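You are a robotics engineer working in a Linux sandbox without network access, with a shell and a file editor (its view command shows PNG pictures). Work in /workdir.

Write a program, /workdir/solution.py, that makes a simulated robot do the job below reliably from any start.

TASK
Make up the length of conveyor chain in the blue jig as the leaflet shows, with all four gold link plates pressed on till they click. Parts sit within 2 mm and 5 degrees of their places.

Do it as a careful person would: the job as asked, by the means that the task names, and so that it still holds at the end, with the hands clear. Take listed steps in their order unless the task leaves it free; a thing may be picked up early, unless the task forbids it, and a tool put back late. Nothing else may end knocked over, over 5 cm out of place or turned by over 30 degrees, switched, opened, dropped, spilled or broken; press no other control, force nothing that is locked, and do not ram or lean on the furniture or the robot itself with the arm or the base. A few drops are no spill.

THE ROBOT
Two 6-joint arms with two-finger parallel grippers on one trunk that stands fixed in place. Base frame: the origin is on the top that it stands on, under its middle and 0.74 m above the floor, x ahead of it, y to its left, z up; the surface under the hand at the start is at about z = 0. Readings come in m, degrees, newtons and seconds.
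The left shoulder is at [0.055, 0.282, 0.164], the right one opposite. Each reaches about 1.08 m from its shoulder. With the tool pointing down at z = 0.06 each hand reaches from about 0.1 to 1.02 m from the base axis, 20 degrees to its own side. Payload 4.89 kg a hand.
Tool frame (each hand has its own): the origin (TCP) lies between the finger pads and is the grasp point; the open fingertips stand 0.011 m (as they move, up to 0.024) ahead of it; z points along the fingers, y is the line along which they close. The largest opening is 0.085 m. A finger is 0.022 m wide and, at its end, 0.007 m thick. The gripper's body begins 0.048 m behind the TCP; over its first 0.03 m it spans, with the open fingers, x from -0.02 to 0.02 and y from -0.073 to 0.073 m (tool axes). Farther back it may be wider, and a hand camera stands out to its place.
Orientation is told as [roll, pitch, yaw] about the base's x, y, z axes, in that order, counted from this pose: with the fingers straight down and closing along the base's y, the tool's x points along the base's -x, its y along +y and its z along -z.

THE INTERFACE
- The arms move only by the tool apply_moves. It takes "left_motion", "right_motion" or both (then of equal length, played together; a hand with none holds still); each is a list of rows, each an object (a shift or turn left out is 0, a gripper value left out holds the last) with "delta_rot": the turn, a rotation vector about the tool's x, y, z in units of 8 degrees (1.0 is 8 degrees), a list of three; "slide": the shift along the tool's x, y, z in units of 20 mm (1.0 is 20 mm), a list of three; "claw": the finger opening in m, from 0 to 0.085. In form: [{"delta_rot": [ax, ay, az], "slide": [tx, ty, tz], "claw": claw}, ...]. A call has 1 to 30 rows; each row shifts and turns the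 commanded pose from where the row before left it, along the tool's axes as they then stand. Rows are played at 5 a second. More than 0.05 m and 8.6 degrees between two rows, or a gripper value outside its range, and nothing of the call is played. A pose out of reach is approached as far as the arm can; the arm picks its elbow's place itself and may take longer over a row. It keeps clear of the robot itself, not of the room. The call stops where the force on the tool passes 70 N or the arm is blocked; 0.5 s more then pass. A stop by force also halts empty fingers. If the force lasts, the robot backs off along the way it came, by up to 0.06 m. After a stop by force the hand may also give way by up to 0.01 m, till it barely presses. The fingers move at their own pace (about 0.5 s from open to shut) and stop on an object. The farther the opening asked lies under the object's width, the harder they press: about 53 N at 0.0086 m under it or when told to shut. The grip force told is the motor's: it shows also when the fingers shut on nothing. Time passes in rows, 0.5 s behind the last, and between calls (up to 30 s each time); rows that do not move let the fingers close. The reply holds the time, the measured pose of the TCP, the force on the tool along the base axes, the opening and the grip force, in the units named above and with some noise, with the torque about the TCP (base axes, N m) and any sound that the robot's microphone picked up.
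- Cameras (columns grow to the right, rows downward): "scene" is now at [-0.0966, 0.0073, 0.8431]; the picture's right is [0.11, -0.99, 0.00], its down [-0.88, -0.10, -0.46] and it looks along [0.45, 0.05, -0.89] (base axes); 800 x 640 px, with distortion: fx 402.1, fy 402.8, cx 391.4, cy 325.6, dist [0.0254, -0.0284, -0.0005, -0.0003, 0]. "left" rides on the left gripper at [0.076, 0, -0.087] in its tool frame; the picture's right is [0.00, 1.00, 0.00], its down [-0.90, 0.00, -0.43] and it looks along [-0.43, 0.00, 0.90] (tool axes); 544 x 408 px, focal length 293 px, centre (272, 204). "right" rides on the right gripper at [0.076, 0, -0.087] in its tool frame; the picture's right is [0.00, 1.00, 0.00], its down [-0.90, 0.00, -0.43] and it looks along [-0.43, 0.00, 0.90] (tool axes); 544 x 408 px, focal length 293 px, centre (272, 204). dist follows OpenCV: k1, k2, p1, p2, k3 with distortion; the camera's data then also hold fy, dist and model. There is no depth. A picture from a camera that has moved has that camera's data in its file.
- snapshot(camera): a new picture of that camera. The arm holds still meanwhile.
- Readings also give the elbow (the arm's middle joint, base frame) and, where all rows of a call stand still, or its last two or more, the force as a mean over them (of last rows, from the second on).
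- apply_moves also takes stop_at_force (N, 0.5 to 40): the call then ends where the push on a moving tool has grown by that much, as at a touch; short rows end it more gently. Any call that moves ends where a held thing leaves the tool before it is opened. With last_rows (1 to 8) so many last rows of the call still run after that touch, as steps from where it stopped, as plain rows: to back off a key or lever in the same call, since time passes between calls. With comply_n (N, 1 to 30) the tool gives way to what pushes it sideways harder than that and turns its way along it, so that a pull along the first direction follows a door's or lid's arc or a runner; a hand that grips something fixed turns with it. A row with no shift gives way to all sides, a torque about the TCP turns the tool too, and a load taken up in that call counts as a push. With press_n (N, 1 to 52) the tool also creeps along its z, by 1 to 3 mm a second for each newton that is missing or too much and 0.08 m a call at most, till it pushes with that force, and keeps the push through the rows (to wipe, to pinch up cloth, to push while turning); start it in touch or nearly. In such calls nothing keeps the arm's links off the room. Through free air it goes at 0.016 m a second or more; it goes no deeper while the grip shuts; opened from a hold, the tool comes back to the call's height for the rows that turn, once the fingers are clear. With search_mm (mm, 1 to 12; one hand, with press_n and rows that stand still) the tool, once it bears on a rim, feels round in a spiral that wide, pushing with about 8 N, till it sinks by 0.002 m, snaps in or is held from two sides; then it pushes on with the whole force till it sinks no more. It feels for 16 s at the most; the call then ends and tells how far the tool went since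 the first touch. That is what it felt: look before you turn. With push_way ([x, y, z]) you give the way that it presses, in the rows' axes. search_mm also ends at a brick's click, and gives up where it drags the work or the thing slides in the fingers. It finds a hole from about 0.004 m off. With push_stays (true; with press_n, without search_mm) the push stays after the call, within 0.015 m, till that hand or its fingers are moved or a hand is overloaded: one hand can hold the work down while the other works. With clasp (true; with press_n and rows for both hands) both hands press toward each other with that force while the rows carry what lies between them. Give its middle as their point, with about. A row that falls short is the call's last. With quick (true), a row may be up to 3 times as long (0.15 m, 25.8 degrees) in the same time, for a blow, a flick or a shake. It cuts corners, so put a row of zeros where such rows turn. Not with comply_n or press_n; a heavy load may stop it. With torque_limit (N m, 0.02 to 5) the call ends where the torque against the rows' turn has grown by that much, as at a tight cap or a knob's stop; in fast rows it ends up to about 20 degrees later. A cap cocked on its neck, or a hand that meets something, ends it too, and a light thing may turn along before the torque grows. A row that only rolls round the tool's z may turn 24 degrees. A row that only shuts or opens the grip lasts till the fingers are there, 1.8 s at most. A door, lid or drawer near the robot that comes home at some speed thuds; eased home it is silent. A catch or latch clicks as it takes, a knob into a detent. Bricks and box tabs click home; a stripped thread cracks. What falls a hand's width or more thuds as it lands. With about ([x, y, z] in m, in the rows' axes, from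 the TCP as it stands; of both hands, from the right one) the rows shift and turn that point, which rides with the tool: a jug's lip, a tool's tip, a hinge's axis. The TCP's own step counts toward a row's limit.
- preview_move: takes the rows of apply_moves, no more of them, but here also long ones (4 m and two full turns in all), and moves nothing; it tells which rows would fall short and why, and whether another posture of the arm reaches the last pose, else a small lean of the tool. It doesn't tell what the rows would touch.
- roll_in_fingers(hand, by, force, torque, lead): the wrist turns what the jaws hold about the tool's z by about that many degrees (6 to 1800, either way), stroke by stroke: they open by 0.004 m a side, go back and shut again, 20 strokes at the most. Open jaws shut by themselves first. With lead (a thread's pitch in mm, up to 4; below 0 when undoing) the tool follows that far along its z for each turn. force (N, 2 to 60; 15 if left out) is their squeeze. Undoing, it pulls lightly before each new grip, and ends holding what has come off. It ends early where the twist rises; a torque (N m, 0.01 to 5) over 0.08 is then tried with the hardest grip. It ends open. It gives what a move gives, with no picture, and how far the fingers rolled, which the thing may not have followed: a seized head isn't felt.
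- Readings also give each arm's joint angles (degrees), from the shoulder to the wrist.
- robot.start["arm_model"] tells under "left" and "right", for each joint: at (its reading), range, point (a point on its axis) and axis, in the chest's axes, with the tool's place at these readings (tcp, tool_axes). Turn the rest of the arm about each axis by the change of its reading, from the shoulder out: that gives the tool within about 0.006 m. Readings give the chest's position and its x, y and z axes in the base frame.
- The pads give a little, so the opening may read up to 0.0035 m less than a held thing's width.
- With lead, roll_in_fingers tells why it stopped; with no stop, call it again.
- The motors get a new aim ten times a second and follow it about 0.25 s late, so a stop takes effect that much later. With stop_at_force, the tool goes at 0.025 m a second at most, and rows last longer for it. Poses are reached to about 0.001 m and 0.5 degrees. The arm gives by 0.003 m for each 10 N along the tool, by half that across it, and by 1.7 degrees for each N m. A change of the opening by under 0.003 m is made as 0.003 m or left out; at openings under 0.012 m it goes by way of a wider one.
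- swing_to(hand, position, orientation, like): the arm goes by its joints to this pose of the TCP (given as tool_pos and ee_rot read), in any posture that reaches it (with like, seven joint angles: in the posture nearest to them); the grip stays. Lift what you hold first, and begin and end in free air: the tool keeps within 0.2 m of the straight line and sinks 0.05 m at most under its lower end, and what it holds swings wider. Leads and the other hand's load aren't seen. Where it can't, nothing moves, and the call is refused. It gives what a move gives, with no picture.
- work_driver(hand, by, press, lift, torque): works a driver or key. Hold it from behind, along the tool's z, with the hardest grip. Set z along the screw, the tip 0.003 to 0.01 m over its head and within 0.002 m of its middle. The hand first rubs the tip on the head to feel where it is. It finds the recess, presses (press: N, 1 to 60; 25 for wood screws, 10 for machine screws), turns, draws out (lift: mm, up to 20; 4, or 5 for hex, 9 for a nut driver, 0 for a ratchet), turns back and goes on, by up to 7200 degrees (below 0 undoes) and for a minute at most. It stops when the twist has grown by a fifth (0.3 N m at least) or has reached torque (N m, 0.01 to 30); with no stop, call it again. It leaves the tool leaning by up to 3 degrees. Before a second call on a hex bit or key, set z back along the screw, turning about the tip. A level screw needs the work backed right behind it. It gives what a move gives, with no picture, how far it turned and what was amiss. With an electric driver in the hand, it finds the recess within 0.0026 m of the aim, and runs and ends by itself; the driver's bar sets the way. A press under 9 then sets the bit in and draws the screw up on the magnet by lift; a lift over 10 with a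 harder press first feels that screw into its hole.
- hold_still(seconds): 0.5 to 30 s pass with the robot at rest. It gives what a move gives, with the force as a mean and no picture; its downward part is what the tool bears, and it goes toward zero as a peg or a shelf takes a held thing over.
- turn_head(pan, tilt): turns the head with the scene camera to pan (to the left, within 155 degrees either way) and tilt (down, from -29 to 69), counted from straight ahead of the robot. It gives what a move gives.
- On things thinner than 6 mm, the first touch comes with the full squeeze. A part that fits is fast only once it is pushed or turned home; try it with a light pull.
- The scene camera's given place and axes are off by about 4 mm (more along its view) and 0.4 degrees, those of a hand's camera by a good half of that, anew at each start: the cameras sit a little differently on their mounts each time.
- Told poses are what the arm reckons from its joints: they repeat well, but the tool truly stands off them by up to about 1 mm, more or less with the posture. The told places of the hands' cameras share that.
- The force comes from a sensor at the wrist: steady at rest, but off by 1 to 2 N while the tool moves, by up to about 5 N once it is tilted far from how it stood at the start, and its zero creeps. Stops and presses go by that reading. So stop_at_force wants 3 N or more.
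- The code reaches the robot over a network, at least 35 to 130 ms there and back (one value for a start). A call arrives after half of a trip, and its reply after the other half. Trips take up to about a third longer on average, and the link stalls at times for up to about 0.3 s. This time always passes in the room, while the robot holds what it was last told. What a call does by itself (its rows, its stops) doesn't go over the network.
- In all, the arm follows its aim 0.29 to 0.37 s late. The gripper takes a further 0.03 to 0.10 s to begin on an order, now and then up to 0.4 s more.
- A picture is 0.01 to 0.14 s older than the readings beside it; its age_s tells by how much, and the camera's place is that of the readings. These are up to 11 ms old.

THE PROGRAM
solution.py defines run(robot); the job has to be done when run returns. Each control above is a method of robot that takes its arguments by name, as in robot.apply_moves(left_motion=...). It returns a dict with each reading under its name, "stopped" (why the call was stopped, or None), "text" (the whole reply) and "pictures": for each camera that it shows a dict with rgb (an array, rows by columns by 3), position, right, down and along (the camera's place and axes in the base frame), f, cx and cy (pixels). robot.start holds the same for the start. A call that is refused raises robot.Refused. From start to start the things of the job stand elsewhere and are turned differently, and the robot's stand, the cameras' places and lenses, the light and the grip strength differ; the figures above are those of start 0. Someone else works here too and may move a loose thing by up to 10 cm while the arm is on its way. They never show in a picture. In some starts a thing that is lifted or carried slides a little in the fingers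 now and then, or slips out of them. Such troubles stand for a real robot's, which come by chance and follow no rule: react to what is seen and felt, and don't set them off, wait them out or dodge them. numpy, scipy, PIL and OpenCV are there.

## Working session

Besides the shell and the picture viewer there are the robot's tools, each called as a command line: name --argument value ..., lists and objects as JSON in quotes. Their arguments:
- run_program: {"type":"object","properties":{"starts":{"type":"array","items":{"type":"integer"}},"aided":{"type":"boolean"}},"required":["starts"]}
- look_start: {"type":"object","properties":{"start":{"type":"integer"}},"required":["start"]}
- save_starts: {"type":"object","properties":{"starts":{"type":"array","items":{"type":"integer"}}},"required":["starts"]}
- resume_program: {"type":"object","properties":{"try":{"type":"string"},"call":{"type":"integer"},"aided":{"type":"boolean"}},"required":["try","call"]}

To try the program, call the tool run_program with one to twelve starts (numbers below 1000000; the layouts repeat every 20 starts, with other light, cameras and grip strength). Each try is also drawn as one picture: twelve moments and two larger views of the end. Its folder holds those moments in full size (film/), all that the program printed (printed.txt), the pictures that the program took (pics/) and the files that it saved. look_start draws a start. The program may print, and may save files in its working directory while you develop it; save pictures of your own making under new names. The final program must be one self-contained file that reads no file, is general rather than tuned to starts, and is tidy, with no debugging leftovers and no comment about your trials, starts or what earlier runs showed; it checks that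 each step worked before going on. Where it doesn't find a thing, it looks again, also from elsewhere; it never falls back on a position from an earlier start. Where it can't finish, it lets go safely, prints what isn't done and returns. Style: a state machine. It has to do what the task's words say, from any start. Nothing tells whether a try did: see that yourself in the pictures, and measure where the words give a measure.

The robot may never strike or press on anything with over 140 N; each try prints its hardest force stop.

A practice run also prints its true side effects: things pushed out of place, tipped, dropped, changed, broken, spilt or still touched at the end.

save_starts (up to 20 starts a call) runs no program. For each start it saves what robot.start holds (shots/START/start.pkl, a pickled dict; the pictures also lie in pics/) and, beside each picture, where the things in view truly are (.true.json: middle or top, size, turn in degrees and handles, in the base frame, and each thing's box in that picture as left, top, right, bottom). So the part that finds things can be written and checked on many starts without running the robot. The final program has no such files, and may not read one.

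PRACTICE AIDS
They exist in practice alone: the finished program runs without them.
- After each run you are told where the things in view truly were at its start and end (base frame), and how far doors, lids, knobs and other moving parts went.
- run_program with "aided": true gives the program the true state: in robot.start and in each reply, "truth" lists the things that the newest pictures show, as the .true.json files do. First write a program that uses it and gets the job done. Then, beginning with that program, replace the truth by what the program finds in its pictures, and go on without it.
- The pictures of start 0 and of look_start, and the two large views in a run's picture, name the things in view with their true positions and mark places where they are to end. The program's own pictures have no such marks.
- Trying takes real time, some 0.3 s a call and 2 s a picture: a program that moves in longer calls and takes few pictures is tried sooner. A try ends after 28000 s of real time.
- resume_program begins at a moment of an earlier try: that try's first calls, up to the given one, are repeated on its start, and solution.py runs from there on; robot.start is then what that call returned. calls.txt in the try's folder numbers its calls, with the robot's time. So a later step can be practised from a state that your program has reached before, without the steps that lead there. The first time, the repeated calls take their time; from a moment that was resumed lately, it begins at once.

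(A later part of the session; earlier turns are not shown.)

```bash
cd /workdir; ls; ls src dev; wc -l src/*.py
```

```text
__pycache__
dev
pics
runs
shots
solution.py
src
start0
dev:
a.png
b.png
ba_jig.pkl
ba_jig.py
ba_parts.py
base.py
build.sh
c.png
core.py
dbg.py
dm.py
drop.sh
edge.py
from.sh
geo.py
he.pkl
he.py
m0.png
m1.png
m2.png
m_d.py
m_depth.py
m_drop.py
m_from.py
m_p.py
m_probe.py
m_r.py
m_rest.py
m_see.py
m_survey.py
m_x.py
mont.py
o1.txt
o2.txt
params.py
show.py
src_bak1
st.py
sub.py
t1.py
t10.py
t11.py
t12.py
t13.py
t14.py
t15.py
t16.py
t17.py
t18.py
t19.py
t2.py
t20.py
t21.py
t3.py
t4.py
t5.py
t6.py
t7.py
t8.py
t9.py

src:
10_geometry.py
20_vision.py
30_scene.py
40_arm.py
45_cell.py
50_grips.py
60_measure.py
65_plans.py
70_job.py
  277 src/10_geometry.py
  214 src/20_vision.py
  155 src/30_scene.py
  239 src/40_arm.py
  111 src/45_cell.py
  117 src/50_grips.py
  169 src/60_measure.py
  137 src/65_plans.py
  416 src/70_job.py
 1835 total
```

```bash
cd /workdir; cat src/10_geometry.py src/20_vision.py
```

```text
"""Make up a length of conveyor chain in the blue jig, as the leaflet shows.

Order of work: carrier links into pockets 1 and 3, pin links into pockets 2 and 4, five roller
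links over the pins, then four link plates, each pressed on till it clicks.

The scene camera finds things roughly. The hand cameras, calibrated on the jig, measure them by
fitting edge models: where a part lies, how it sits in the fingers, and whether it is home.
Lengths are in metres and angles in degrees. Poses are 4 x 4 matrices in the base frame.
"""
import re
from dataclasses import dataclass, field, replace
from functools import cache, cached_property
from itertools import chain, islice, product

import cv2
import numpy as np
from scipy.optimize import least_squares
from scipy.spatial.transform import Rotation

MM = 1e-3
PITCH = 31.75 * MM
JIG_TOP = 12 * MM
PLATE_THICK = 4 * MM
PIN_HEIGHT = 40 * MM
ROLLER_HEIGHT = 28.55 * MM
REST_TOP = 14 * MM
THICKNESS = {"roller link": ROLLER_HEIGHT, "link plate": PLATE_THICK}


# ---------------------------------------------------------------------------------- poses

def frame(position=(0, 0, 0), rpy=(0, 0, 0)):
    pose = np.eye(4)
    pose[:3, :3] = Rotation.from_euler("xyz", rpy, degrees=True).as_matrix()
    pose[:3, 3] = position
    return pose


def twist(step):
    """Pose from a shift (mm) and a rotation vector (degrees)."""
    pose = np.eye(4)
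    pose[:3, :3] = Rotation.from_rotvec(step[3:6], degrees=True).as_matrix()
    pose[:3, 3] = np.asarray(step[:3]) * MM
    return pose


def untwist(pose):
    return np.r_[pose[:3, 3] / MM, Rotation.from_matrix(pose[:3, :3]).as_rotvec(degrees=True)]


def inverse(pose):
    back = np.eye(4)
    back[:3, :3] = pose[:3, :3].T
    back[:3, 3] = -pose[:3, :3].T @ pose[:3, 3]
    return back


def carry(pose, points):
    return np.asarray(points) @ pose[:3, :3].T + pose[:3, 3]


def shifted(pose, dx=0.0, dy=0.0, dz=0.0):
    return frame((dx, dy, dz)) @ pose


def at_height(pose, z):
    return shifted(pose, dz=z - pose[2, 3])


def yaw_of(pose):
    return np.degrees(np.arctan2(pose[1, 0], pose[0, 0]))


def tilt_of(pose):
    return np.degrees(np.arccos(np.clip(pose[2, 2], -1, 1)))


def alike(pose, other, distance, angle):
    gap = untwist(inverse(other) @ pose)
    return np.linalg.norm(gap[:3]) * MM < distance and np.linalg.norm(gap[3:]) < angle


def near(point, other, distance):
    return np.linalg.norm(np.subtract(point, other)) < distance


def unit(vectors):
    return vectors / np.maximum(np.linalg.norm(vectors, axis=-1, keepdims=True), 1e-12)


FINGERS_DOWN = frame(rpy=(0, 180, 0))
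HALF_TURN = frame(rpy=(0, 0, 180))


def tool_pose(position, yaw=0.0, pitch=0.0):
    return frame(position, (0, pitch, yaw)) @ FINGERS_DOWN


# ---------------------------------------------------------------------------------- shapes

def circle(x, y, radius, start=0, end=360):
    angles = np.radians(np.linspace(start, end, 33))
    return np.c_[x + radius * np.cos(angles), y + radius * np.sin(angles)]


def rectangle(x0, x1, y0, y1):
    return np.array([(x0, y0), (x1, y0), (x1, y1), (x0, y1), (x0, y0)], float)


def link_outline(fork=False):
    """Outline of a chain plate (mm): x runs through both pins, a carrier's fork points to +y."""
    lobe = circle(15.875, 0, 12.5, -116, 116)
    waist = [(8.6, 10.55), (6.5, 10.07)]
    prong = [(10, 11.05), (10, 22), (24, 40.1), (24, 58.1), (19, 58.1), (0, 39.3)]
    half = np.vstack([np.array(waist[::-1]) * (1, -1), lobe, prong if fork else waist])
    return np.vstack([half, half[::-1] * (-1, 1), half[:1]])


def trace(outline, z, spacing=2.0):
    """Evenly spaced points and their tangents along a polyline at the height z (all mm)."""
    outline = np.asarray(outline, float)
    run = np.r_[0, np.cumsum(np.linalg.norm(np.diff(outline, axis=0), axis=1))]
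    count = max(2, round(run[-1] / spacing))
    stops = (np.arange(count) + 0.5) * run[-1] / count

    def along(s):
        return np.c_[np.interp(s, run, outline[:, 0]), np.interp(s, run, outline[:, 1]),
                     np.full(count, float(z))]

    return np.hstack([along(stops) * MM, unit(along(stops + 0.4) - along(stops - 0.4))])


class Prism:
    """An outline drawn up from z0 to z1 (mm), for telling what it hides."""
    CELLS = 5

    def __init__(self, outline, z0, z1):
        self.low = np.r_[outline.min(0), z0 + 0.1]
        self.high = np.r_[outline.max(0), z1 - 0.1]
        corners = np.round((outline - self.low[:2]) * self.CELLS).astype(np.int32) + 2
        inside = np.zeros(corners.max(0)[::-1] + 3, np.uint8)
        cv2.fillPoly(inside, [corners], 1)
        self.inside = cv2.erode(inside, np.ones((3, 3), np.uint8)) > 0

    def covers(self, spots):
        cells = np.round((spots[..., :2] - self.low[:2]) * self.CELLS).astype(int) + 2
        cells = np.clip(cells, 0, np.array(self.inside.shape[::-1]) - 1)
        return self.inside[cells[..., 1], cells[..., 0]]

    def hides(self, points, eye):
        rays = eye - points
        rays[np.abs(rays) < 1e-9] = 1e-9
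        a, b = (self.low - points) / rays, (self.high - points) / rays
        enter = np.maximum(np.minimum(a, b).max(1), 0.006)
        leave = np.minimum(np.maximum(a, b).min(1), 1.0)
        hidden = enter < leave
        steps = np.linspace(enter[hidden], leave[hidden], 10).T[..., None]
        hidden[hidden] = self.covers(points[hidden, None] + steps * rays[hidden, None]).any(1)
        return hidden


class Shape:
    """A rigid thing as sharp edges, upright rods (x, y, radius, z0, z1 in mm) and solid prisms."""

    def __init__(self, edges=(), rods=(), prisms=(), colour="steel"):
        self.colour = colour
        self.sharp = np.vstack(edges) if edges else np.zeros((0, 6))
        self.rods = rods
        self.prisms = list(prisms) + [Prism(circle(x, y, r), z0, z1) for x, y, r, z0, z1 in rods]

    def edges(self, eye):
        """Points and tangents of the sharp edges and of the rods' flanks as seen from the eye."""
        found = [self.sharp]
        for x, y, radius, z0, z1 in self.rods:
            away = eye[:2] / MM - (x, y)
            if np.hypot(*away) < 0.25 * abs(eye[2] / MM - z1):
                continue
            z = np.arange(z0 + 3, z1 - 1, 3.0)
            spread = np.arccos(min(1.0, radius / np.hypot(*away)))
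            for angle in np.arctan2(away[1], away[0]) + np.array([-spread, spread]):
                flank = np.tile([x + radius * np.cos(angle), y + radius * np.sin(angle)], (len(z), 1))
                found.append(np.c_[flank * MM, z * MM, np.tile([0, 0, 1], (len(z), 1))])
        found = np.vstack(found)
        return found[:, :3], found[:, 3:]

    def hides(self, points, eye):
        hidden = np.zeros(len(points), bool)
        for prism in self.prisms:
            hidden |= prism.hides(points / MM, eye / MM)
        return hidden

    def heights(self, points):
        """The height of the shape's top straight over or under each point; far down where it has none."""
        return np.max([np.where(prism.covers(points / MM), prism.high[2] * MM, -1.0) for prism in self.prisms], axis=0)


class Group:
    """Several shapes, each with its pose, taken as one rigid thing."""
    colour = "mixed"

    def __init__(self, members):
        self.members = [(shape, pose, inverse(pose)) for shape, pose in members]

    def edges(self, eye):
        points, tangents = [], []
        for shape, pose, back in self.members:
            own_points, own_tangents = shape.edges(carry(back, eye))
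            points.append(carry(pose, own_points))
            tangents.append(own_tangents @ pose[:3, :3].T)
        return np.vstack(points), np.vstack(tangents)

    def hides(self, points, eye):
        return np.any([shape.hides(carry(back, points), carry(back, eye)) for shape, _, back in self.members], axis=0)

    def heights(self, points):
        return np.max([shape.heights(carry(back, points)) + pose[2, 3] for shape, pose, back in self.members], axis=0)


def pin_link_shape(fork, faces=(4,)):
    outline = link_outline(fork)
    pins = (-15.875, 15.875)
    return Shape([trace(outline, z) for z in faces] + [trace(circle(x, 0, 3.8), 40, 1.5) for x in pins],
                 [(x, 0, 4.76, 4, 39.2) for x in pins], [Prism(outline, 0, 4)])


def roller_link_shape():
    outline, top = link_outline(), ROLLER_HEIGHT / MM
    holes = [trace(circle(x, 0, 5.3), z, 1.5) for x in (-15.875, 15.875) for z in (0, top)]
    return Shape([trace(outline, z) for z in (0, 4.5, top - 4.5, top)] + holes, (),
                 [Prism(outline, 0, 4.5), Prism(outline, top - 4.5, top)]
                 + [Prism(circle(x, 0, 9.5), 4.5, top - 4.5) for x in (-15.875, 15.875)], "black")


def link_plate_shape(faces=(4,)):
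    outline = link_outline()
    holes = [trace(circle(x, 0, 5.17), z, 1.5) for x in (-15.875, 15.875) for z in faces]
    return Shape([trace(outline, z) for z in faces] + holes, (), [Prism(outline, 0, 4)], "gold")


def jig_shape():
    """The jig's frame lies on the table under the chain's middle; x runs along the chain, from
    pocket 1 to pocket 4, and y points to the side where the forks stick out."""
    base = rectangle(-185, 185, -40, 68)
    rails = [rectangle(-155.4, 155.4, -19.1, -13.5)]
    rails += [rectangle(a, b, 13.5, 19.1) for a, b in ((-155.4, -106.5), (-84, 20.5), (43, 155.4))]
    edges = [trace(base, 11.1, 6)]
    edges += [trace([(a[0], y), (b[0], y)], 18.9, 6)
              for (a, b, *_), y in zip(rails, (-19.1, 19.1, 19.1, 19.1))]
    for side in (-1, 1):
        edges += [trace(circle(side * 174, y, 5), 12.3) for y in (-29, 57)]
        edges += [trace(circle(side * 142.875, 0, 11.1), 16, 3), trace(circle(side * 142.875, 0, 3.8), 52.1)]
        edges += [trace([(x, -10), (x, 10)], 15.5) for x in np.arange(-2, 3) * 63.5 + side * 2.93]
    posts = [Prism(circle(x, 0, 5.2), 16, 51) for x in (-142.875, 142.875)]
    return Shape(edges, (), [Prism(base, 0, 11.5), *posts, *(Prism(rail, 12, 18.6) for rail in rails)], "mixed")


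def fingertip_reach(opening):
    """How far the fingertips stand ahead of the TCP; they swing on an arc as they close."""
    return np.interp(opening, (0, 0.015, 0.03, 0.04, 0.05, 0.06, 0.07, 0.085),
                     (0.024, 0.0243, 0.0235, 0.0224, 0.0208, 0.0187, 0.016, 0.0109))


def finger_shape(opening):
    """What the gripper hides from its own camera, in the tool frame."""
    half, tip = opening / 2 / MM - 0.7, fingertip_reach(opening) / MM + 0.7
    boxes = [(12.2, half, half + 10, tip - 40, tip), (10, half, half + 18, tip - 45, tip - 4),
             (18, half, 80, tip - 70, tip - 33), (21, min(half, 10), 80, -90, -45)]
    return Shape(prisms=[Prism(rectangle(-x, x, side * y0, side * y1), z0, z1)
                         for x, y0, y1, z0, z1 in boxes for side in (-1, 1)])


SHAPES = {"carrier link": pin_link_shape(True), "pin link": pin_link_shape(False),
          "roller link": roller_link_shape(), "link plate": link_plate_shape()}
TUMBLED_SHAPES = {"carrier link": pin_link_shape(True, (0, 4)), "pin link": pin_link_shape(False, (0, 4)),
                  "roller link": roller_link_shape(), "link plate": link_plate_shape((0, 4))}
JIG = jig_shape()


# ---------------------------------------------------------------------------------- vision

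GAMMA = 2.2
NUDGE = 0.01
LAYER = 6 * MM
INNER = 0.3


def as_shown(light):
    return 255 * np.maximum(light, 0) ** (1 / GAMMA)


@dataclass
class Fit:
    pose: np.ndarray
    score: float
    count: int


class View:
    """One picture with its camera; `screens` lists (shape, pose) of things that block the sight."""

    def __init__(self, picture, screens=()):
        u, _, vt = np.linalg.svd(np.array([picture[k] for k in ("right", "down", "along")]).T)
        self.pose = frame(picture["position"])
        self.pose[:3, :3] = u @ vt
        self.tool = None
        self.focal = np.array([picture["f"], picture.get("fy", picture["f"])])
        self.centre = np.array([picture["cx"], picture["cy"]]) - 0.5
        self.dist = np.array(picture.get("dist", np.zeros(5)), float)
        self.screens = list(screens)
        self.light = cv2.GaussianBlur((picture["rgb"].astype(np.float32) / 255) ** GAMMA, (0, 0), 0.7)
        self.image = as_shown(self.light)
        self.size = np.array(self.image.shape[1::-1])
        grain = np.median(np.linalg.norm(np.diff(self.image, axis=1), axis=2))
        self.faint = 1.5 + 2.0 * grain

    @property
    def eye(self):
        return self.pose[:3, 3]

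    def project(self, points):
        local = carry(inverse(self.pose), points)
        depth = np.maximum(local[..., 2], 0.01)
        x, y = local[..., 0] / depth, local[..., 1] / depth
        k1, k2, p1, p2, k3 = self.dist
        r = np.minimum(x * x + y * y, 2.2)
        gain = 1 + r * (k1 + r * (k2 + r * k3))
        bent = np.stack([x * gain + 2 * p1 * x * y + p2 * (r + 2 * x * x),
                         y * gain + 2 * p2 * x * y + p1 * (r + 2 * y * y)], -1)
        return bent * self.focal + self.centre

    def dropped(self, points, z):
        """Where the sight lines through the points meet the level z."""
        rays = points - self.eye
        return self.eye + rays * ((z - self.eye[2]) / np.minimum(rays[..., 2:], -1e-6))

    def sample(self, pixels):
        pixels = pixels.astype(np.float32)
        return cv2.remap(self.light, pixels[..., 0], pixels[..., 1], cv2.INTER_CUBIC,
                         borderMode=cv2.BORDER_REPLICATE)

    def shows(self, points, screens=()):
        pixels = self.project(points)
        seen = ((pixels > 3) & (pixels < self.size - 4)).all(1)
        for shape, pose in [*screens, *self.screens]:
            back = inverse(pose)
            seen[seen] = ~shape.hides(carry(back, points[seen]), carry(back, self.eye))
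        return seen

    def outline(self, shape, pose):
        """The shape's edges that this camera can see: points and tangents in the shape's frame."""
        points, tangents = shape.edges(carry(inverse(pose), self.eye))
        seen = self.shows(carry(pose, points), [(shape, pose)])
        return points[seen], tangents[seen]

    def edges_near(self, pose, points, tangents, reach):
        """For each edge point: its pixel, its normal, and the offset and strength of the colour
        step that is found along that normal."""
        pixels = self.project(carry(pose, points))
        normals = unit(self.project(carry(pose, points + 0.1 * MM * tangents)) - pixels)[:, ::-1] * (1, -1)
        offsets = np.arange(-reach - 1, reach + 1.01, 0.25)
        profile = self.sample(pixels[:, None] + normals[:, None] * offsets[:, None])
        step = np.linalg.norm(profile[:, 4:] - profile[:, :-4], axis=2)
        before, here, after = step[:, :-2], step[:, 1:-1], step[:, 2:]
        offsets = offsets[3:-3]
        shown = as_shown(profile)
        peaks = np.linalg.norm(shown[:, 5:-1] - shown[:, 1:-5], axis=2) * ((here > before) & (here >= after))
        merit = np.minimum(peaks, 3 * self.faint) * (1 + 0.002 * peaks) * np.exp(-(offsets / reach) ** 2)
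        best = np.arange(len(points)), merit.argmax(1)
        bend = np.minimum(before[best] - 2 * here[best] + after[best], -1e-9)
        fine = 0.125 * np.clip((before[best] - after[best]) / bend, -1, 1)
        return pixels, normals, offsets[best[1]] + fine, peaks[best]

    def judge(self, shape, pose):
        """The share of the shape's visible edges that the picture bears out. Within the silhouette of
        a black thing, edges hardly show and count for little."""
        points, tangents = self.outline(shape, pose)
        if len(points) < 20:
            return Fit(pose, 0.0, len(points))
        _, _, offsets, strength = self.edges_near(pose, points, tangents, 1.5)
        borne = np.clip(strength / self.faint - 0.7, 0, 1) * np.exp(-(offsets / 0.9) ** 2)
        weights = np.ones(len(points))
        if shape.colour == "black":
            eye = carry(inverse(pose), self.eye)
            behind, aside = points + 0.06 * unit(points - eye), 1.2 * MM * unit(np.cross(tangents, points - eye))
            weights[shape.hides(behind + aside, eye) & shape.hides(behind - aside, eye)] = INNER
        return Fit(pose, float(np.average(borne, weights=weights)), len(points))

    def pulls(self, shape, pose, nudged, reach):
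        """How far each visible edge point lies off the picture's edge, how much that is to be
        trusted, and how fast it moves toward it as the pose is nudged."""
        points, tangents = self.outline(shape, pose)
        if len(points) < 20:
            return np.zeros(0), np.zeros(0), np.zeros((0, 6))
        pixels, normals, offsets, strength = self.edges_near(pose, points, tangents, reach)
        slopes = [((self.project(carry(other, points)) - pixels) * normals).sum(1) / NUDGE for other in nudged]
        return offsets, np.clip(strength / self.faint - 0.7, 0, 1), np.stack(slopes, 1)

    def fit(self, shape, guess, slack, about=None, reaches=(5, 3, 2, 1.5), also=()):
        """Pull the shape onto the edges of this picture, and of the views in `also`. `slack` is how
        far the pose may be expected to differ from the guess, in mm and degrees along and about the
        axes of the frame `about`, which are the base's axes at the guess unless given."""
        about = frame(guess[:3, 3]) if about is None else about
        local = inverse(about) @ guess
        views, step, slack = [self, *also], np.zeros(6), np.asarray(slack, float)
        for reach in reaches:
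            pose, *nudged = (about @ twist(step + nudge) @ local for nudge in NUDGE * np.eye(7, 6, -1))
            offsets, trust, slopes = map(np.concatenate, zip(*(view.pulls(shape, pose, nudged, reach) for view in views)))
            change = np.zeros(6)
            for scale in reach * np.array([1.0, 0.6, 0.4, 0.3, 0.25]):
                weight = trust / (1 + ((offsets - slopes @ change) / scale) ** 2) ** 2
                change = np.linalg.solve(slopes.T @ (slopes * weight[:, None]) + np.diag(slack ** -2),
                                         slopes.T @ (weight * offsets) - step / slack ** 2)
            step += change
        return min((view.judge(shape, about @ twist(step) @ local) for view in views), key=lambda fit: fit.score)

    @cached_property
    def gold(self):
        """Where the picture is yellower than wood ever is, and just round that."""
        _, green, blue = cv2.split(self.image + 6)
        return grown(opened(green > 1.73 * blue, 3), 5)

    def gold_share(self, points):
        """How many of those points that are in sight look gold."""
        columns, rows = self.project(points[self.shows(points)]).round().astype(int).T
        return self.gold[rows, columns].sum() / max(len(rows), 1)

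    @cached_property
    def fresh_edges(self):
        """The picture's edges, but for those of the screens, as complex numbers of twice their angle."""
        gy, gx = np.gradient(self.image, axis=(0, 1))
        edges = ((gx + 1j * gy) ** 2).sum(2)
        edges *= np.tanh(np.sqrt(np.abs(edges)) / (1.7 * self.faint)) ** 2 / np.maximum(np.abs(edges), 1e-6)
        known = np.zeros(edges.shape, np.uint8)
        for shape, pose in self.screens:
            points, tangents = self.outline(shape, pose)
            strokes = [self.project(carry(pose, points + reach * tangents)) for reach in (-2 * MM, 2 * MM)]
            cv2.polylines(known, np.stack(strokes, 1).round().astype(np.int32), False, 1, 3)
        return (np.dstack([edges.real, edges.imag]) * (known == 0)[..., None]).astype(np.float32)

    def matcher(self, shape, middle, reach, cell):
        """A function that tells how well a pose matches as it slides over the table by up to `reach`
        cells. The picture's edges are laid flat at several levels, and each point is matched at its own."""
        span = int(np.linalg.norm(shape.sharp[:, :3], axis=1).max() * 2 / cell) + 8
        x, y = np.meshgrid(*(centre + np.arange(-reach - span, reach + span + 1) * cell for centre in middle[:2]))
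        edges = self.fresh_edges * np.float32(0.25 + 0.75 * self.gold[..., None] if shape.colour == "gold" else 1)
        edges = cv2.GaussianBlur(edges, (0, 0), 0.8 * cell * self.focal[0] / np.linalg.norm(middle - self.eye))

        @cache
        def windows(level):
            pixels = self.project(np.dstack([x, y, np.full_like(x, level)])).astype(np.float32)
            flat = cv2.remap(edges, pixels, None, cv2.INTER_LINEAR).view(np.complex64)[..., 0]
            return np.lib.stride_tricks.sliding_window_view(flat, (2 * reach + 1,) * 2)

        def match(pose):
            eye = carry(inverse(pose), self.eye)
            points, tangents = (part[::round(cell / MM)] for part in shape.edges(eye))
            seen = ~shape.hides(points, eye)
            spots, ahead = carry(pose, points[seen]), carry(pose, points[seen] + MM * tangents[seen])
            weights = -(unit(self.project(ahead) - self.project(spots)) @ (1, -1j)).astype(np.complex64) ** 2
            levels = np.round(spots[:, 2] / LAYER) * LAYER
            cells = np.round((self.dropped(spots, levels[:, None]) - middle)[:, :2] / cell).astype(int) + span
            columns, rows = np.clip(cells, 0, 2 * span).T
            return sum(np.tensordot(weights[at], windows(level)[rows[at], columns[at]], 1).real
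                       for level in np.unique(levels) for at in [levels == level]) / (len(spots) + 10 * MM / cell)

        return match


def distinct(poses, distance, angle, keep):
    """The first so many of the poses that are not alike."""
    kept = []
    for pose in poses:
        if len(kept) == keep:
            break
        if not any(alike(pose, other, distance, angle) for other in kept):
            kept.append(pose)
    return kept


def sweep(views, shape, guesses, radius, keep, cell=MM):
    """Slide each guess over the table by up to `radius`; return the poses that match the views best."""
    reach, found = int(radius / cell), []
    matchers = [view.matcher(shape, guesses[0][:3, 3], reach, cell) for view in views]
    for guess in guesses:
        match = sum(matcher(guess) for matcher in matchers)
        for _ in range(2):
            _, value, _, (column, row) = cv2.minMaxLoc(match)
            found.append((value, shifted(guess, (column - reach) * cell, (row - reach) * cell)))
            cv2.circle(match, (column, row), round(6 * MM / cell), -1.0, -1)
    found.sort(key=lambda item: -item[0])
    return distinct((pose for _, pose in found), 4 * cell, 12 * cell / MM, keep)
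```

```bash
cd /workdir; cat src/30_scene.py src/40_arm.py
```

```text
# ---------------------------------------------------------------------------------- survey

def disc(diameter):
    return cv2.getStructuringElement(cv2.MORPH_ELLIPSE, (diameter, diameter))


def opened(mask, diameter):
    return cv2.morphologyEx(mask.astype(np.uint8), cv2.MORPH_OPEN, disc(diameter)) > 0


def closed(mask, diameter):
    return cv2.morphologyEx(mask.astype(np.uint8), cv2.MORPH_CLOSE, disc(diameter)) > 0


def grown(mask, diameter):
    return cv2.dilate(mask.astype(np.uint8), disc(diameter)) > 0


def patches(mask, least):
    """The mask's connected patches of at least so many cells, largest first."""
    _, labels, stats, _ = cv2.connectedComponentsWithStats(mask.astype(np.uint8))
    areas = stats[1:, cv2.CC_STAT_AREA]
    return [labels == label + 1 for label in np.argsort(-areas) if areas[label] >= least]


def hull_of(mask):
    hull = np.zeros(mask.shape, np.uint8)
    cv2.fillConvexPoly(hull, cv2.convexHull(cv2.findNonZero(mask.astype(np.uint8))), 1)
    return hull > 0


@dataclass(eq=False)
class Lead:
    """A spot on the table near which a part of about this kind seems to lie."""
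    spot: np.ndarray
    kind: str
    doubt: float = 0.0
    radius: float = 0.035


class TableMap:
    """A picture laid flat on the table and sorted by colour, with the wood as the reference."""
    CELL = 2 * MM

    def __init__(self, view, robot_spheres):
        self.view = view
        x, y = np.meshgrid(np.arange(-0.1, 1.0, self.CELL), np.arange(-0.9, 0.9, self.CELL), indexing="ij")
        self.grid = np.stack([x, y, np.zeros_like(x)], -1)
        coarse = self.grid[::2, ::2]
        rays = unit(coarse - view.eye)
        seen = view.shows(coarse.reshape(-1, 3)).reshape(rays.shape[:2]) & (rays @ view.pose[:3, 2] > 0)
        for *centre, radius in robot_spheres:
            if not near(centre, view.eye, radius + 0.03):
                seen &= rays @ (centre - view.eye) < np.sqrt(np.sum((centre - view.eye) ** 2) - radius ** 2)
        self.seen = np.kron(seen, np.ones((2, 2), bool))[:x.shape[0], :x.shape[1]]
        light = cv2.GaussianBlur(view.sample(view.project(self.grid)), (0, 0), 0.6)
        red, green, blue = np.log(as_shown(light) + 6).transpose(2, 0, 1)
        middle = self.seen & (x > 0.05) & (x < 0.55) & (np.abs(y) < 0.6)
        warmth, yellowness = red - blue, green - blue
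        wood = np.percentile(warmth[middle], 65)
        self.warmth = warmth - wood
        self.wood = self.seen & (np.abs(self.warmth) < 0.2)
        self.yellowness = yellowness - np.median(yellowness[middle & self.wood])
        share = cv2.blur(self.wood.astype(np.float32), (61, 61))
        near_wood = (cv2.blur(green * self.wood, (61, 61)) + 0.02 * np.median(green[middle & self.wood])) / (share + 0.02)
        self.brightness = green - near_wood
        self.gold = self.seen & (self.yellowness > 0.25)
        self.dark = self.seen & (self.brightness < -0.5) & (self.warmth < -0.15) & ~self.gold
        self.steel = self.seen & (self.warmth < -0.3) & (self.brightness > -0.35)
        self.table = hull_of(patches(opened(self.wood, 9), 1)[0])

    def jig_guesses(self):
        """Poses, either way round, of each blue patch that is as large as the jig."""
        blue = closed(self.table & self.seen & (self.warmth < -1.0), 9)
        for patch in patches(blue, 4000):
            (x, y), (a, b), angle = cv2.minAreaRect(self.grid[patch][:, :2].astype(np.float32) / MM)
            if 300 < max(a, b) < 440 and 80 < min(a, b) < 150:
                middle = self.view.dropped(np.array([x, y, 0]) * MM, JIG_TOP)
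                for turn in (0, 180):
                    yield frame((*middle[:2], 0), (0, 0, angle + turn + 90 * (a < b))) @ frame((0, -0.014, 0))

    def leaflet_patch(self):
        pale = self.table & self.seen & (self.warmth < -0.3) & (self.brightness > 0.15)
        return next(iter(patches(opened(closed(opened(pale, 3), 5), 9), 3000)), None)

    def solids(self):
        """The wall behind the table and the leaflet, each as planes (outward normal, offset)."""
        found = [np.array([[-1, 0, 0, -self.grid[self.table][:, 0].max()]])]
        patch = self.leaflet_patch()
        if patch is not None:
            columns = np.flatnonzero(patch.any(0))
            foot = self.grid[patch.argmax(0)[columns], columns][:, :2]
            way = cv2.fitLine(foot[len(foot) // 4:-len(foot) // 4].astype(np.float32), cv2.DIST_L1, 0, 1e-4, 1e-4).ravel()
            front = np.sign(way[1]) * np.array([-way[1], way[0]])
            along = foot[np.abs((foot - way[2:]) @ front) < 0.015] @ way[:2]
            lean = unit(np.array([*front, 0.5]))
            found.append(np.array([[*lean, lean[:2] @ way[2:]], [0, 0, 1, 0.27],
                                   [*way[:2], 0, along.max() + 0.005], [*-way[:2], 0, 0.005 - along.min()]]))
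        return found

    def leads(self, jig):
        """Where loose parts seem to lie, apart from the jig."""
        free = self.table & ~grown(~self.table, 9)
        flat = carry(inverse(jig), self.view.dropped(self.grid, JIG_TOP / 2)) / MM
        free &= (np.abs(flat[..., 0]) > 191) | (np.abs(flat[..., 1] - 14) > 60)
        leaflet = self.leaflet_patch()
        if leaflet is not None:
            free &= ~grown(hull_of(leaflet), 7)
        off_rest = free.copy()
        for patch in patches(opened(closed((self.dark | grown(self.gold, 7)) & free, 5), 25), 2000):
            box = cv2.boxPoints(cv2.minAreaRect(cv2.findNonZero(patch.astype(np.uint8))))
            off_rest &= ~grown(cv2.fillConvexPoly(np.zeros(patch.shape, np.uint8), box.round().astype(int), 1), 7)
        found = []
        for mask, kind, level, area in ((closed(self.gold & free, 5), "link plate", REST_TOP, 330),
                                        (closed(opened(self.dark & off_rest, 2), 5), "roller link", 0.016, 500),
                                        (closed(opened(self.steel & off_rest, 3), 5), "pin link", 0.008, 750)):
            for patch in patches(opened(mask, 3), 70):
                spots = self.view.dropped(self.grid[patch], level)[:, :2].astype(np.float32)
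                count = max(1, round(len(spots) / area))
                middles = cv2.kmeans(spots, count, None, (cv2.TERM_CRITERIA_MAX_ITER, 20, 0), 3, cv2.KMEANS_PP_CENTERS)[2]
                forked = kind == "pin link" and len(spots) / count > 540
                found += [Lead(spot.astype(float), "carrier link" if forked else kind, int(len(spots) < 0.4 * area))
                          for spot in middles]
        return found

    def newcomers(self, before, assembly, jig):
        """The spots where something has come to lie since the map `before`, but for the parts in their seats."""
        change = np.abs(self.brightness - before.brightness) + np.abs(self.warmth - before.warmth)
        fresh = (change > 0.4) & self.table & self.seen & before.seen & ~self.wood & ~grown(before.gold & ~self.gold, 7)
        seated, back = np.zeros_like(fresh), inverse(jig)
        for shape, pose, _ in assembly.members[1:]:
            own = inverse(pose) @ back
            round_it = np.linalg.norm(self.grid - (jig @ pose)[:3, 3], axis=2) < 0.1
            seated[round_it] |= shape.hides(carry(own, self.grid[round_it]), carry(own, self.view.eye))
        return [self.view.dropped(self.grid[patch], 0.016)[:, :2].mean(0)
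                for patch in patches(closed(opened(fresh & ~grown(seated, 7), 3), 9), 25)]

    def clutter(self, but):
        """Whatever lies on the table, but for the thing at the given spot, as spheres."""
        spots = self.grid[::5, ::5][(self.table & self.seen & opened(~self.wood, 3))[::5, ::5]]
        spots = spots[np.linalg.norm(spots[:, :2] - but, axis=1) > 0.06]
        return np.c_[spots[:, :2], np.tile([0.03, 0.018], (len(spots), 1))]

    @cached_property
    def free_spots(self):
        """A few spots well inside the table with bare wood all round, the roomiest first."""
        bare = self.table & closed(self.wood, 5)
        room = cv2.distanceTransform(bare.astype(np.uint8), cv2.DIST_L2, 3) * self.CELL
        room *= (self.grid[..., 0] > 0.15) & (self.grid[..., 0] < 0.55) & (np.abs(self.grid[..., 1]) < 0.5)
        spots = []
        while room.max() > 0.06 and len(spots) < 8:
            spots.append(self.grid[np.unravel_index(room.argmax(), room.shape)][:2])
            room *= np.linalg.norm(self.grid[..., :2] - spots[-1], axis=2) > 0.12
        return spots

# ---------------------------------------------------------------------------------- arms

UPPER_ARM, FOREARM, WRIST, HAND, WRIST_OFFSET = 0.425, 0.392, 0.1, 0.242, 0.134
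NEAREST_REACH = 0.255
ROLL_LIMIT = 170.0
AMPLE = 0.03
SHOULDER_BEADS = 23
AIM_STEP = np.array([1, 1, 1, 0.5, 0.5, 0.5])
UP = np.array([0.0, 0.0, 1.0])


def beads(a, b, radius, count):
    """A rod as a row of spheres (x, y, z, radius)."""
    return np.linspace((*a, radius), (*b, radius), count)


def gap_between(spheres, others):
    apart = np.linalg.norm(spheres[:, None, :3] - others[None, :, :3], axis=2)
    return (apart - spheres[:, None, 3] - others[None, :, 3]).min()


MAST = np.vstack([beads((0, 0, 0.01), (0, 0, 0.03), 0.053, 2), beads((0, 0, 0.1), (-0.18, 0, 0.7), 0.022, 24),
                  [(0, 0, 0.06, 0.042)], beads((-0.12, -0.013, 0.1), (0.06, -0.013, 0.1), 0.014, 13),
                  beads((-0.12, 0.013, 0.1), (0.06, 0.013, 0.1), 0.014, 13)])
FINGERS = np.vstack([beads((0, -0.025, -0.02), (0, 0.025, -0.02), 0.018, 3),
                     beads((0, -0.018, 0.01), (0, 0.018, 0.01), 0.014, 3)])
GRIPPER = np.vstack([beads((0, 0, -0.245), (0, 0, -0.16), 0.043, 4), beads((0, 0, -0.14), (0, 0, -0.085), 0.039, 3),
                     beads((0, -0.05, -0.06), (0, 0.05, -0.06), 0.022, 7), [(-0.04, 0, -0.1, 0.02)],
                     beads((0.08, 0, -0.097), (0.05, 0, -0.11), 0.02, 2), FINGERS])


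class Setback(Exception):
    """A step did not go as planned; the text says how."""


class Arm:
    """One arm: its kinematics with the elbow up, and the moves and pictures of its hand."""

    def __init__(self, robot, hand):
        self.robot, self.hand = robot, hand
        self.inward = -1 if hand == "left" else 1
        self.shoulder = np.add(robot.start["chest position"], robot.start["arm_model"][hand]["point"][0])
        self.reply = robot.start
        self.aim = self.pose
        self.mount = inverse(self.pose) @ View(robot.start["pictures"][hand]).pose
        self.jig = None
        self.pan = None
        self.clicked = False

    # readings

    @property
    def pose(self):
        return frame(self.reply[f"{self.hand}_tool_pos"], self.reply[f"{self.hand}_ee_rot"]) @ FINGERS_DOWN

    @property
    def opening(self):
        return self.reply[f"{self.hand}_grip_width"]

    @property
    def squeeze(self):
        return self.reply[f"{self.hand}_gripper_force"]

    @property
    def force(self):
        return np.array(self.reply[f"{self.hand}_force"])

    def look(self, screens=()):
        """A picture from the hand's camera, placed by the tool's pose so that both share one error."""
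        picture = self.robot.snapshot(camera=self.hand)["pictures"][self.hand]
        view = View(picture, [*screens, (finger_shape(self.opening), self.pose)])
        view.tool, view.pose = self.pose, self.pose @ self.mount
        view.picture = picture  # DBG
        return view

    # kinematics

    def heading(self, point):
        """The direction in which the arm points while its wrist is over this point."""
        dx, dy = point[:2] - self.shoulder[:2]
        offset = np.arcsin(min(1.0, WRIST_OFFSET / np.hypot(dx, dy)))
        return self.inward * ((np.degrees(self.inward * np.arctan2(dy, dx) - offset) + 200) % 360 - 200)

    def roll(self, pose):
        """The last joint's angle, signed so that it grows as the tool's yaw falls."""
        heading = np.radians(self.heading(carry(pose, (0, 0, -HAND))))
        level = unit(np.cross(pose[:3, 2], (-np.sin(heading), np.cos(heading), 0)))
        return np.degrees(np.arctan2(level @ pose[:3, 1], -level @ pose[:3, 0]))

    def body(self, pose, check=True):
        """The whole arm as spheres, the gripper's last, or None where the pose is out of reach."""
        wrist = carry(pose, (0, 0, -HAND))
        heading = np.radians(self.heading(wrist))
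        ahead = np.array([np.cos(heading), np.sin(heading), 0])
        left = np.cross(UP, ahead)
        inner = self.inward * left
        knuckle = wrist - WRIST * unit(np.cross(pose[:3, 2], left))
        out, rise = (knuckle - self.shoulder) @ ahead, knuckle[2] - self.shoulder[2]
        span = np.hypot(out, rise)
        if check and (near(wrist[:2], self.shoulder[:2], NEAREST_REACH) or not 0.125 < span < UPPER_ARM + FOREARM - 0.006):
            return None
        bend = (UPPER_ARM ** 2 + span ** 2 - FOREARM ** 2) / (2 * UPPER_ARM * span)
        lift = np.arctan2(rise, out) + np.arccos(min(bend, 1.0))
        elbow = self.shoulder + UPPER_ARM * (np.cos(lift) * ahead + np.sin(lift) * UP)
        forearm_end = knuckle - 0.127 * inner
        return np.vstack([
            [(*self.shoulder[:2], 0.0, 0.095), (*self.shoulder[:2], 0.04, 0.088)],
            beads(self.shoulder - 0.1 * UP, self.shoulder + 0.02 * UP, 0.063, 4),
            beads(self.shoulder, self.shoulder + 0.155 * inner, 0.063, 5),
            beads(self.shoulder + 0.138 * inner, elbow + 0.138 * inner, 0.054, 12),
            beads(elbow + 0.155 * inner, elbow, 0.063, 5), beads(elbow, forearm_end, 0.045, 12),
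            beads(forearm_end - 0.015 * inner, knuckle, 0.045, 5), beads(knuckle - 0.15 * (wrist - knuckle), wrist, 0.045, 4),
            np.c_[carry(pose, GRIPPER[:, :3]), GRIPPER[:, 3]]])

    def lowest(self, pose):
        """How low the arm comes at this pose, not counting its shoulder."""
        body = self.body(pose, check=False)[SHOULDER_BEADS:]
        return (body[:, 2] - body[:, 3]).min()

    def polar(self, pose):
        """A pose as the wrist's heading and distance, the tool's height, last joint angle and lean."""
        spot = carry(pose, (0, 0, -HAND))
        lean = Rotation.align_vectors([pose[:3, 2]], [-UP])[0]
        yaw = yaw_of(lean.as_matrix().T @ (pose @ FINGERS_DOWN)[:3, :3])
        heading = self.heading(spot)
        wrist_roll = self.roll(pose)
        roll = wrist_roll + (heading - yaw - wrist_roll + 180) % 360 - 180
        out = np.sqrt(max(np.sum((spot - self.shoulder)[:2] ** 2) - WRIST_OFFSET ** 2, 0))
        return np.r_[heading, out, pose[2, 3], roll, lean.as_rotvec(degrees=True)]

    def from_polar(self, heading, out, z, roll, *lean):
        spot = carry(frame((*self.shoulder[:2], 0), (0, 0, heading)), (out, self.inward * WRIST_OFFSET, 0))
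        return at_height(frame(spot) @ twist([0, 0, 0, *lean]) @ tool_pose((0, 0, -HAND), heading - roll), z)

    def parked(self, pan):
        """A resting pose with the arm swung outward by `pan` degrees."""
        return self.from_polar(-self.inward * pan, 0.45, 0.33, 0, 0, 0, 0)

    def course(self, start, goal, corners):
        """Poses, one row apart, on arcs about the shoulder through the corners (heading, distance,
        height); the last joint and the lean change evenly on the way."""
        first, last = self.polar(start), self.polar(goal)
        corners = np.array([first[:3], *corners, last[:3]])
        legs = np.diff(corners, axis=0)
        legs[:, 0] = np.radians(legs[:, 0]) * (np.maximum(corners[1:, 1], corners[:-1, 1]) + 0.03)
        run = np.r_[0, np.cumsum(np.linalg.norm(legs, axis=1) + 1e-9)]
        turn = abs(last[3] - first[3] - last[0] + first[0]) + 1.3 * np.linalg.norm(last[4:] - first[4:])
        count = int(max(run[-1] / 0.042, turn / 7.5)) + 1
        return [self.from_polar(*(np.interp(share * run[-1], run, axis) for axis in corners.T),
                                *(first + share * (last - first))[3:])
                for share in np.arange(1, count) / count] + [goal]

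    # moves

    def play(self, rows, **options):
        self.reply = self.robot.apply_moves(**{f"{self.hand}_motion": rows}, **options)
        self.clicked |= bool(re.search(r"heard: .*(snap|click)", self.reply["text"]))
        if self.reply["stopped"]:
            self.aim = self.pose
        if "heard" in self.reply["text"] or self.reply["stopped"] and "as was asked" not in self.reply["stopped"]:  # DBG
            print("  !", self.reply["time"], re.findall(r"heard: (.*)", self.reply["text"]), (self.reply["stopped"] or "")[:150], self.pose[:3, 3] / MM, self.opening)  # DBG
        return self.reply["stopped"]

    def rows_to(self, goal, pace):
        """Rows for a straight move from the aim to the goal, which becomes the new aim."""
        step = untwist(inverse(self.aim) @ goal)
        count = int(max(np.linalg.norm(step[:3]) * MM / pace, np.linalg.norm(step[3:]) / 8.3)) + 1
        self.aim = goal
        return [{"slide": (twist(step * -i / count)[:3, :3] @ step[:3] / count / 20).tolist(),
                 "delta_rot": (step[3:] / count / 8).tolist()} for i in range(count)]

    def move(self, *goals, pace=0.048, claw=None, settle=1, **options):
        """Move straight from goal to goal. Returns why the move was stopped, or None."""
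        aim = self.aim
        rows = [row for goal in goals for row in self.rows_to(goal, pace)] + [{} for _ in range(settle)]
        if claw is not None:
            rows[0]["claw"] = float(claw)
        try:
            for first in range(0, len(rows), 30):
                if self.play(rows[first:first + 30], **options):
                    return self.reply["stopped"]
        except self.robot.Refused as refusal:
            self.aim = self.pose if first else aim
            raise Setback(str(refusal)) from None
        return None

    def go(self, *goals, within=0.003, **options):
        """A move through free air, which has to arrive."""
        stopped = self.move(*goals, **options)
        for _ in range(3):
            miss = untwist(inverse(self.pose) @ goals[-1])
            distance, angle = np.linalg.norm(miss[:3]) * MM, np.linalg.norm(miss[3:])
            if not stopped and distance < within and angle < 1:
                return
            self.aim = self.pose
            if stopped or distance > 0.025:
                break
            stopped = self.move(goals[-1])
        raise Setback(stopped or f"the {self.hand} arm fell short")

    def lower(self, goal, heights, pace=0.005, touch=5, way=UP):
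        """Feel down to each of the heights over the goal in turn; returns whether it met something.
        The motors aim in steps of 1 mm and half a degree, so errors are taken out in such steps."""
        for height in heights:
            if self.move(shifted(goal, *height * way), pace=pace, stop_at_force=touch):
                if "left the tool" in self.reply["stopped"]:
                    raise Setback("it slipped out of the fingers")
                return True
            if "out of reach" in self.reply["text"]:
                self.aim = self.pose
                raise Setback(f"the {self.hand} arm cannot get down there")
            here = frame(self.aim[:3, 3])
            error = untwist(inverse(here) @ self.pose @ inverse(self.aim) @ here) / AIM_STEP
            self.aim = here @ twist(np.trunc(error + 0.38 * np.sign(error)) * AIM_STEP) @ inverse(here) @ self.aim
        return False

    def sink(self, z, touch):
        """Feel straight down to the height z. Each touch makes the aim take up what the tool has
        given sideways, so that the next push follows the lead of a chamfer."""
        for _ in range(6):
            before = self.pose[2, 3]
            self.lower(at_height(self.aim, z), [0], pace=0.002, touch=touch)
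            if self.pose[2, 3] < z + 0.003 or before - self.pose[2, 3] < 0.0007:
                break

    def search(self):
        """Feel round for the way in, straight down."""
        self.play([{}, {}], press_n=8, search_mm=2.5, push_way=(-self.pose[2, :3]).tolist())
        self.aim = self.pose

    def can_follow(self, poses):
        """Ask the robot whether the hand can pass through these poses."""
        steps = [untwist(inverse(a) @ b) for a, b in zip([self.aim, *poses], poses)]
        rows = [{"slide": (step[:3] / 20).tolist(), "delta_rot": (step[3:] / 8).tolist()} for step in steps]
        return "fall short" not in self.robot.preview_move(**{f"{self.hand}_motion": rows})["text"]

    def grip(self, opening):
        self.play([{"claw": float(opening)}, {}])
```

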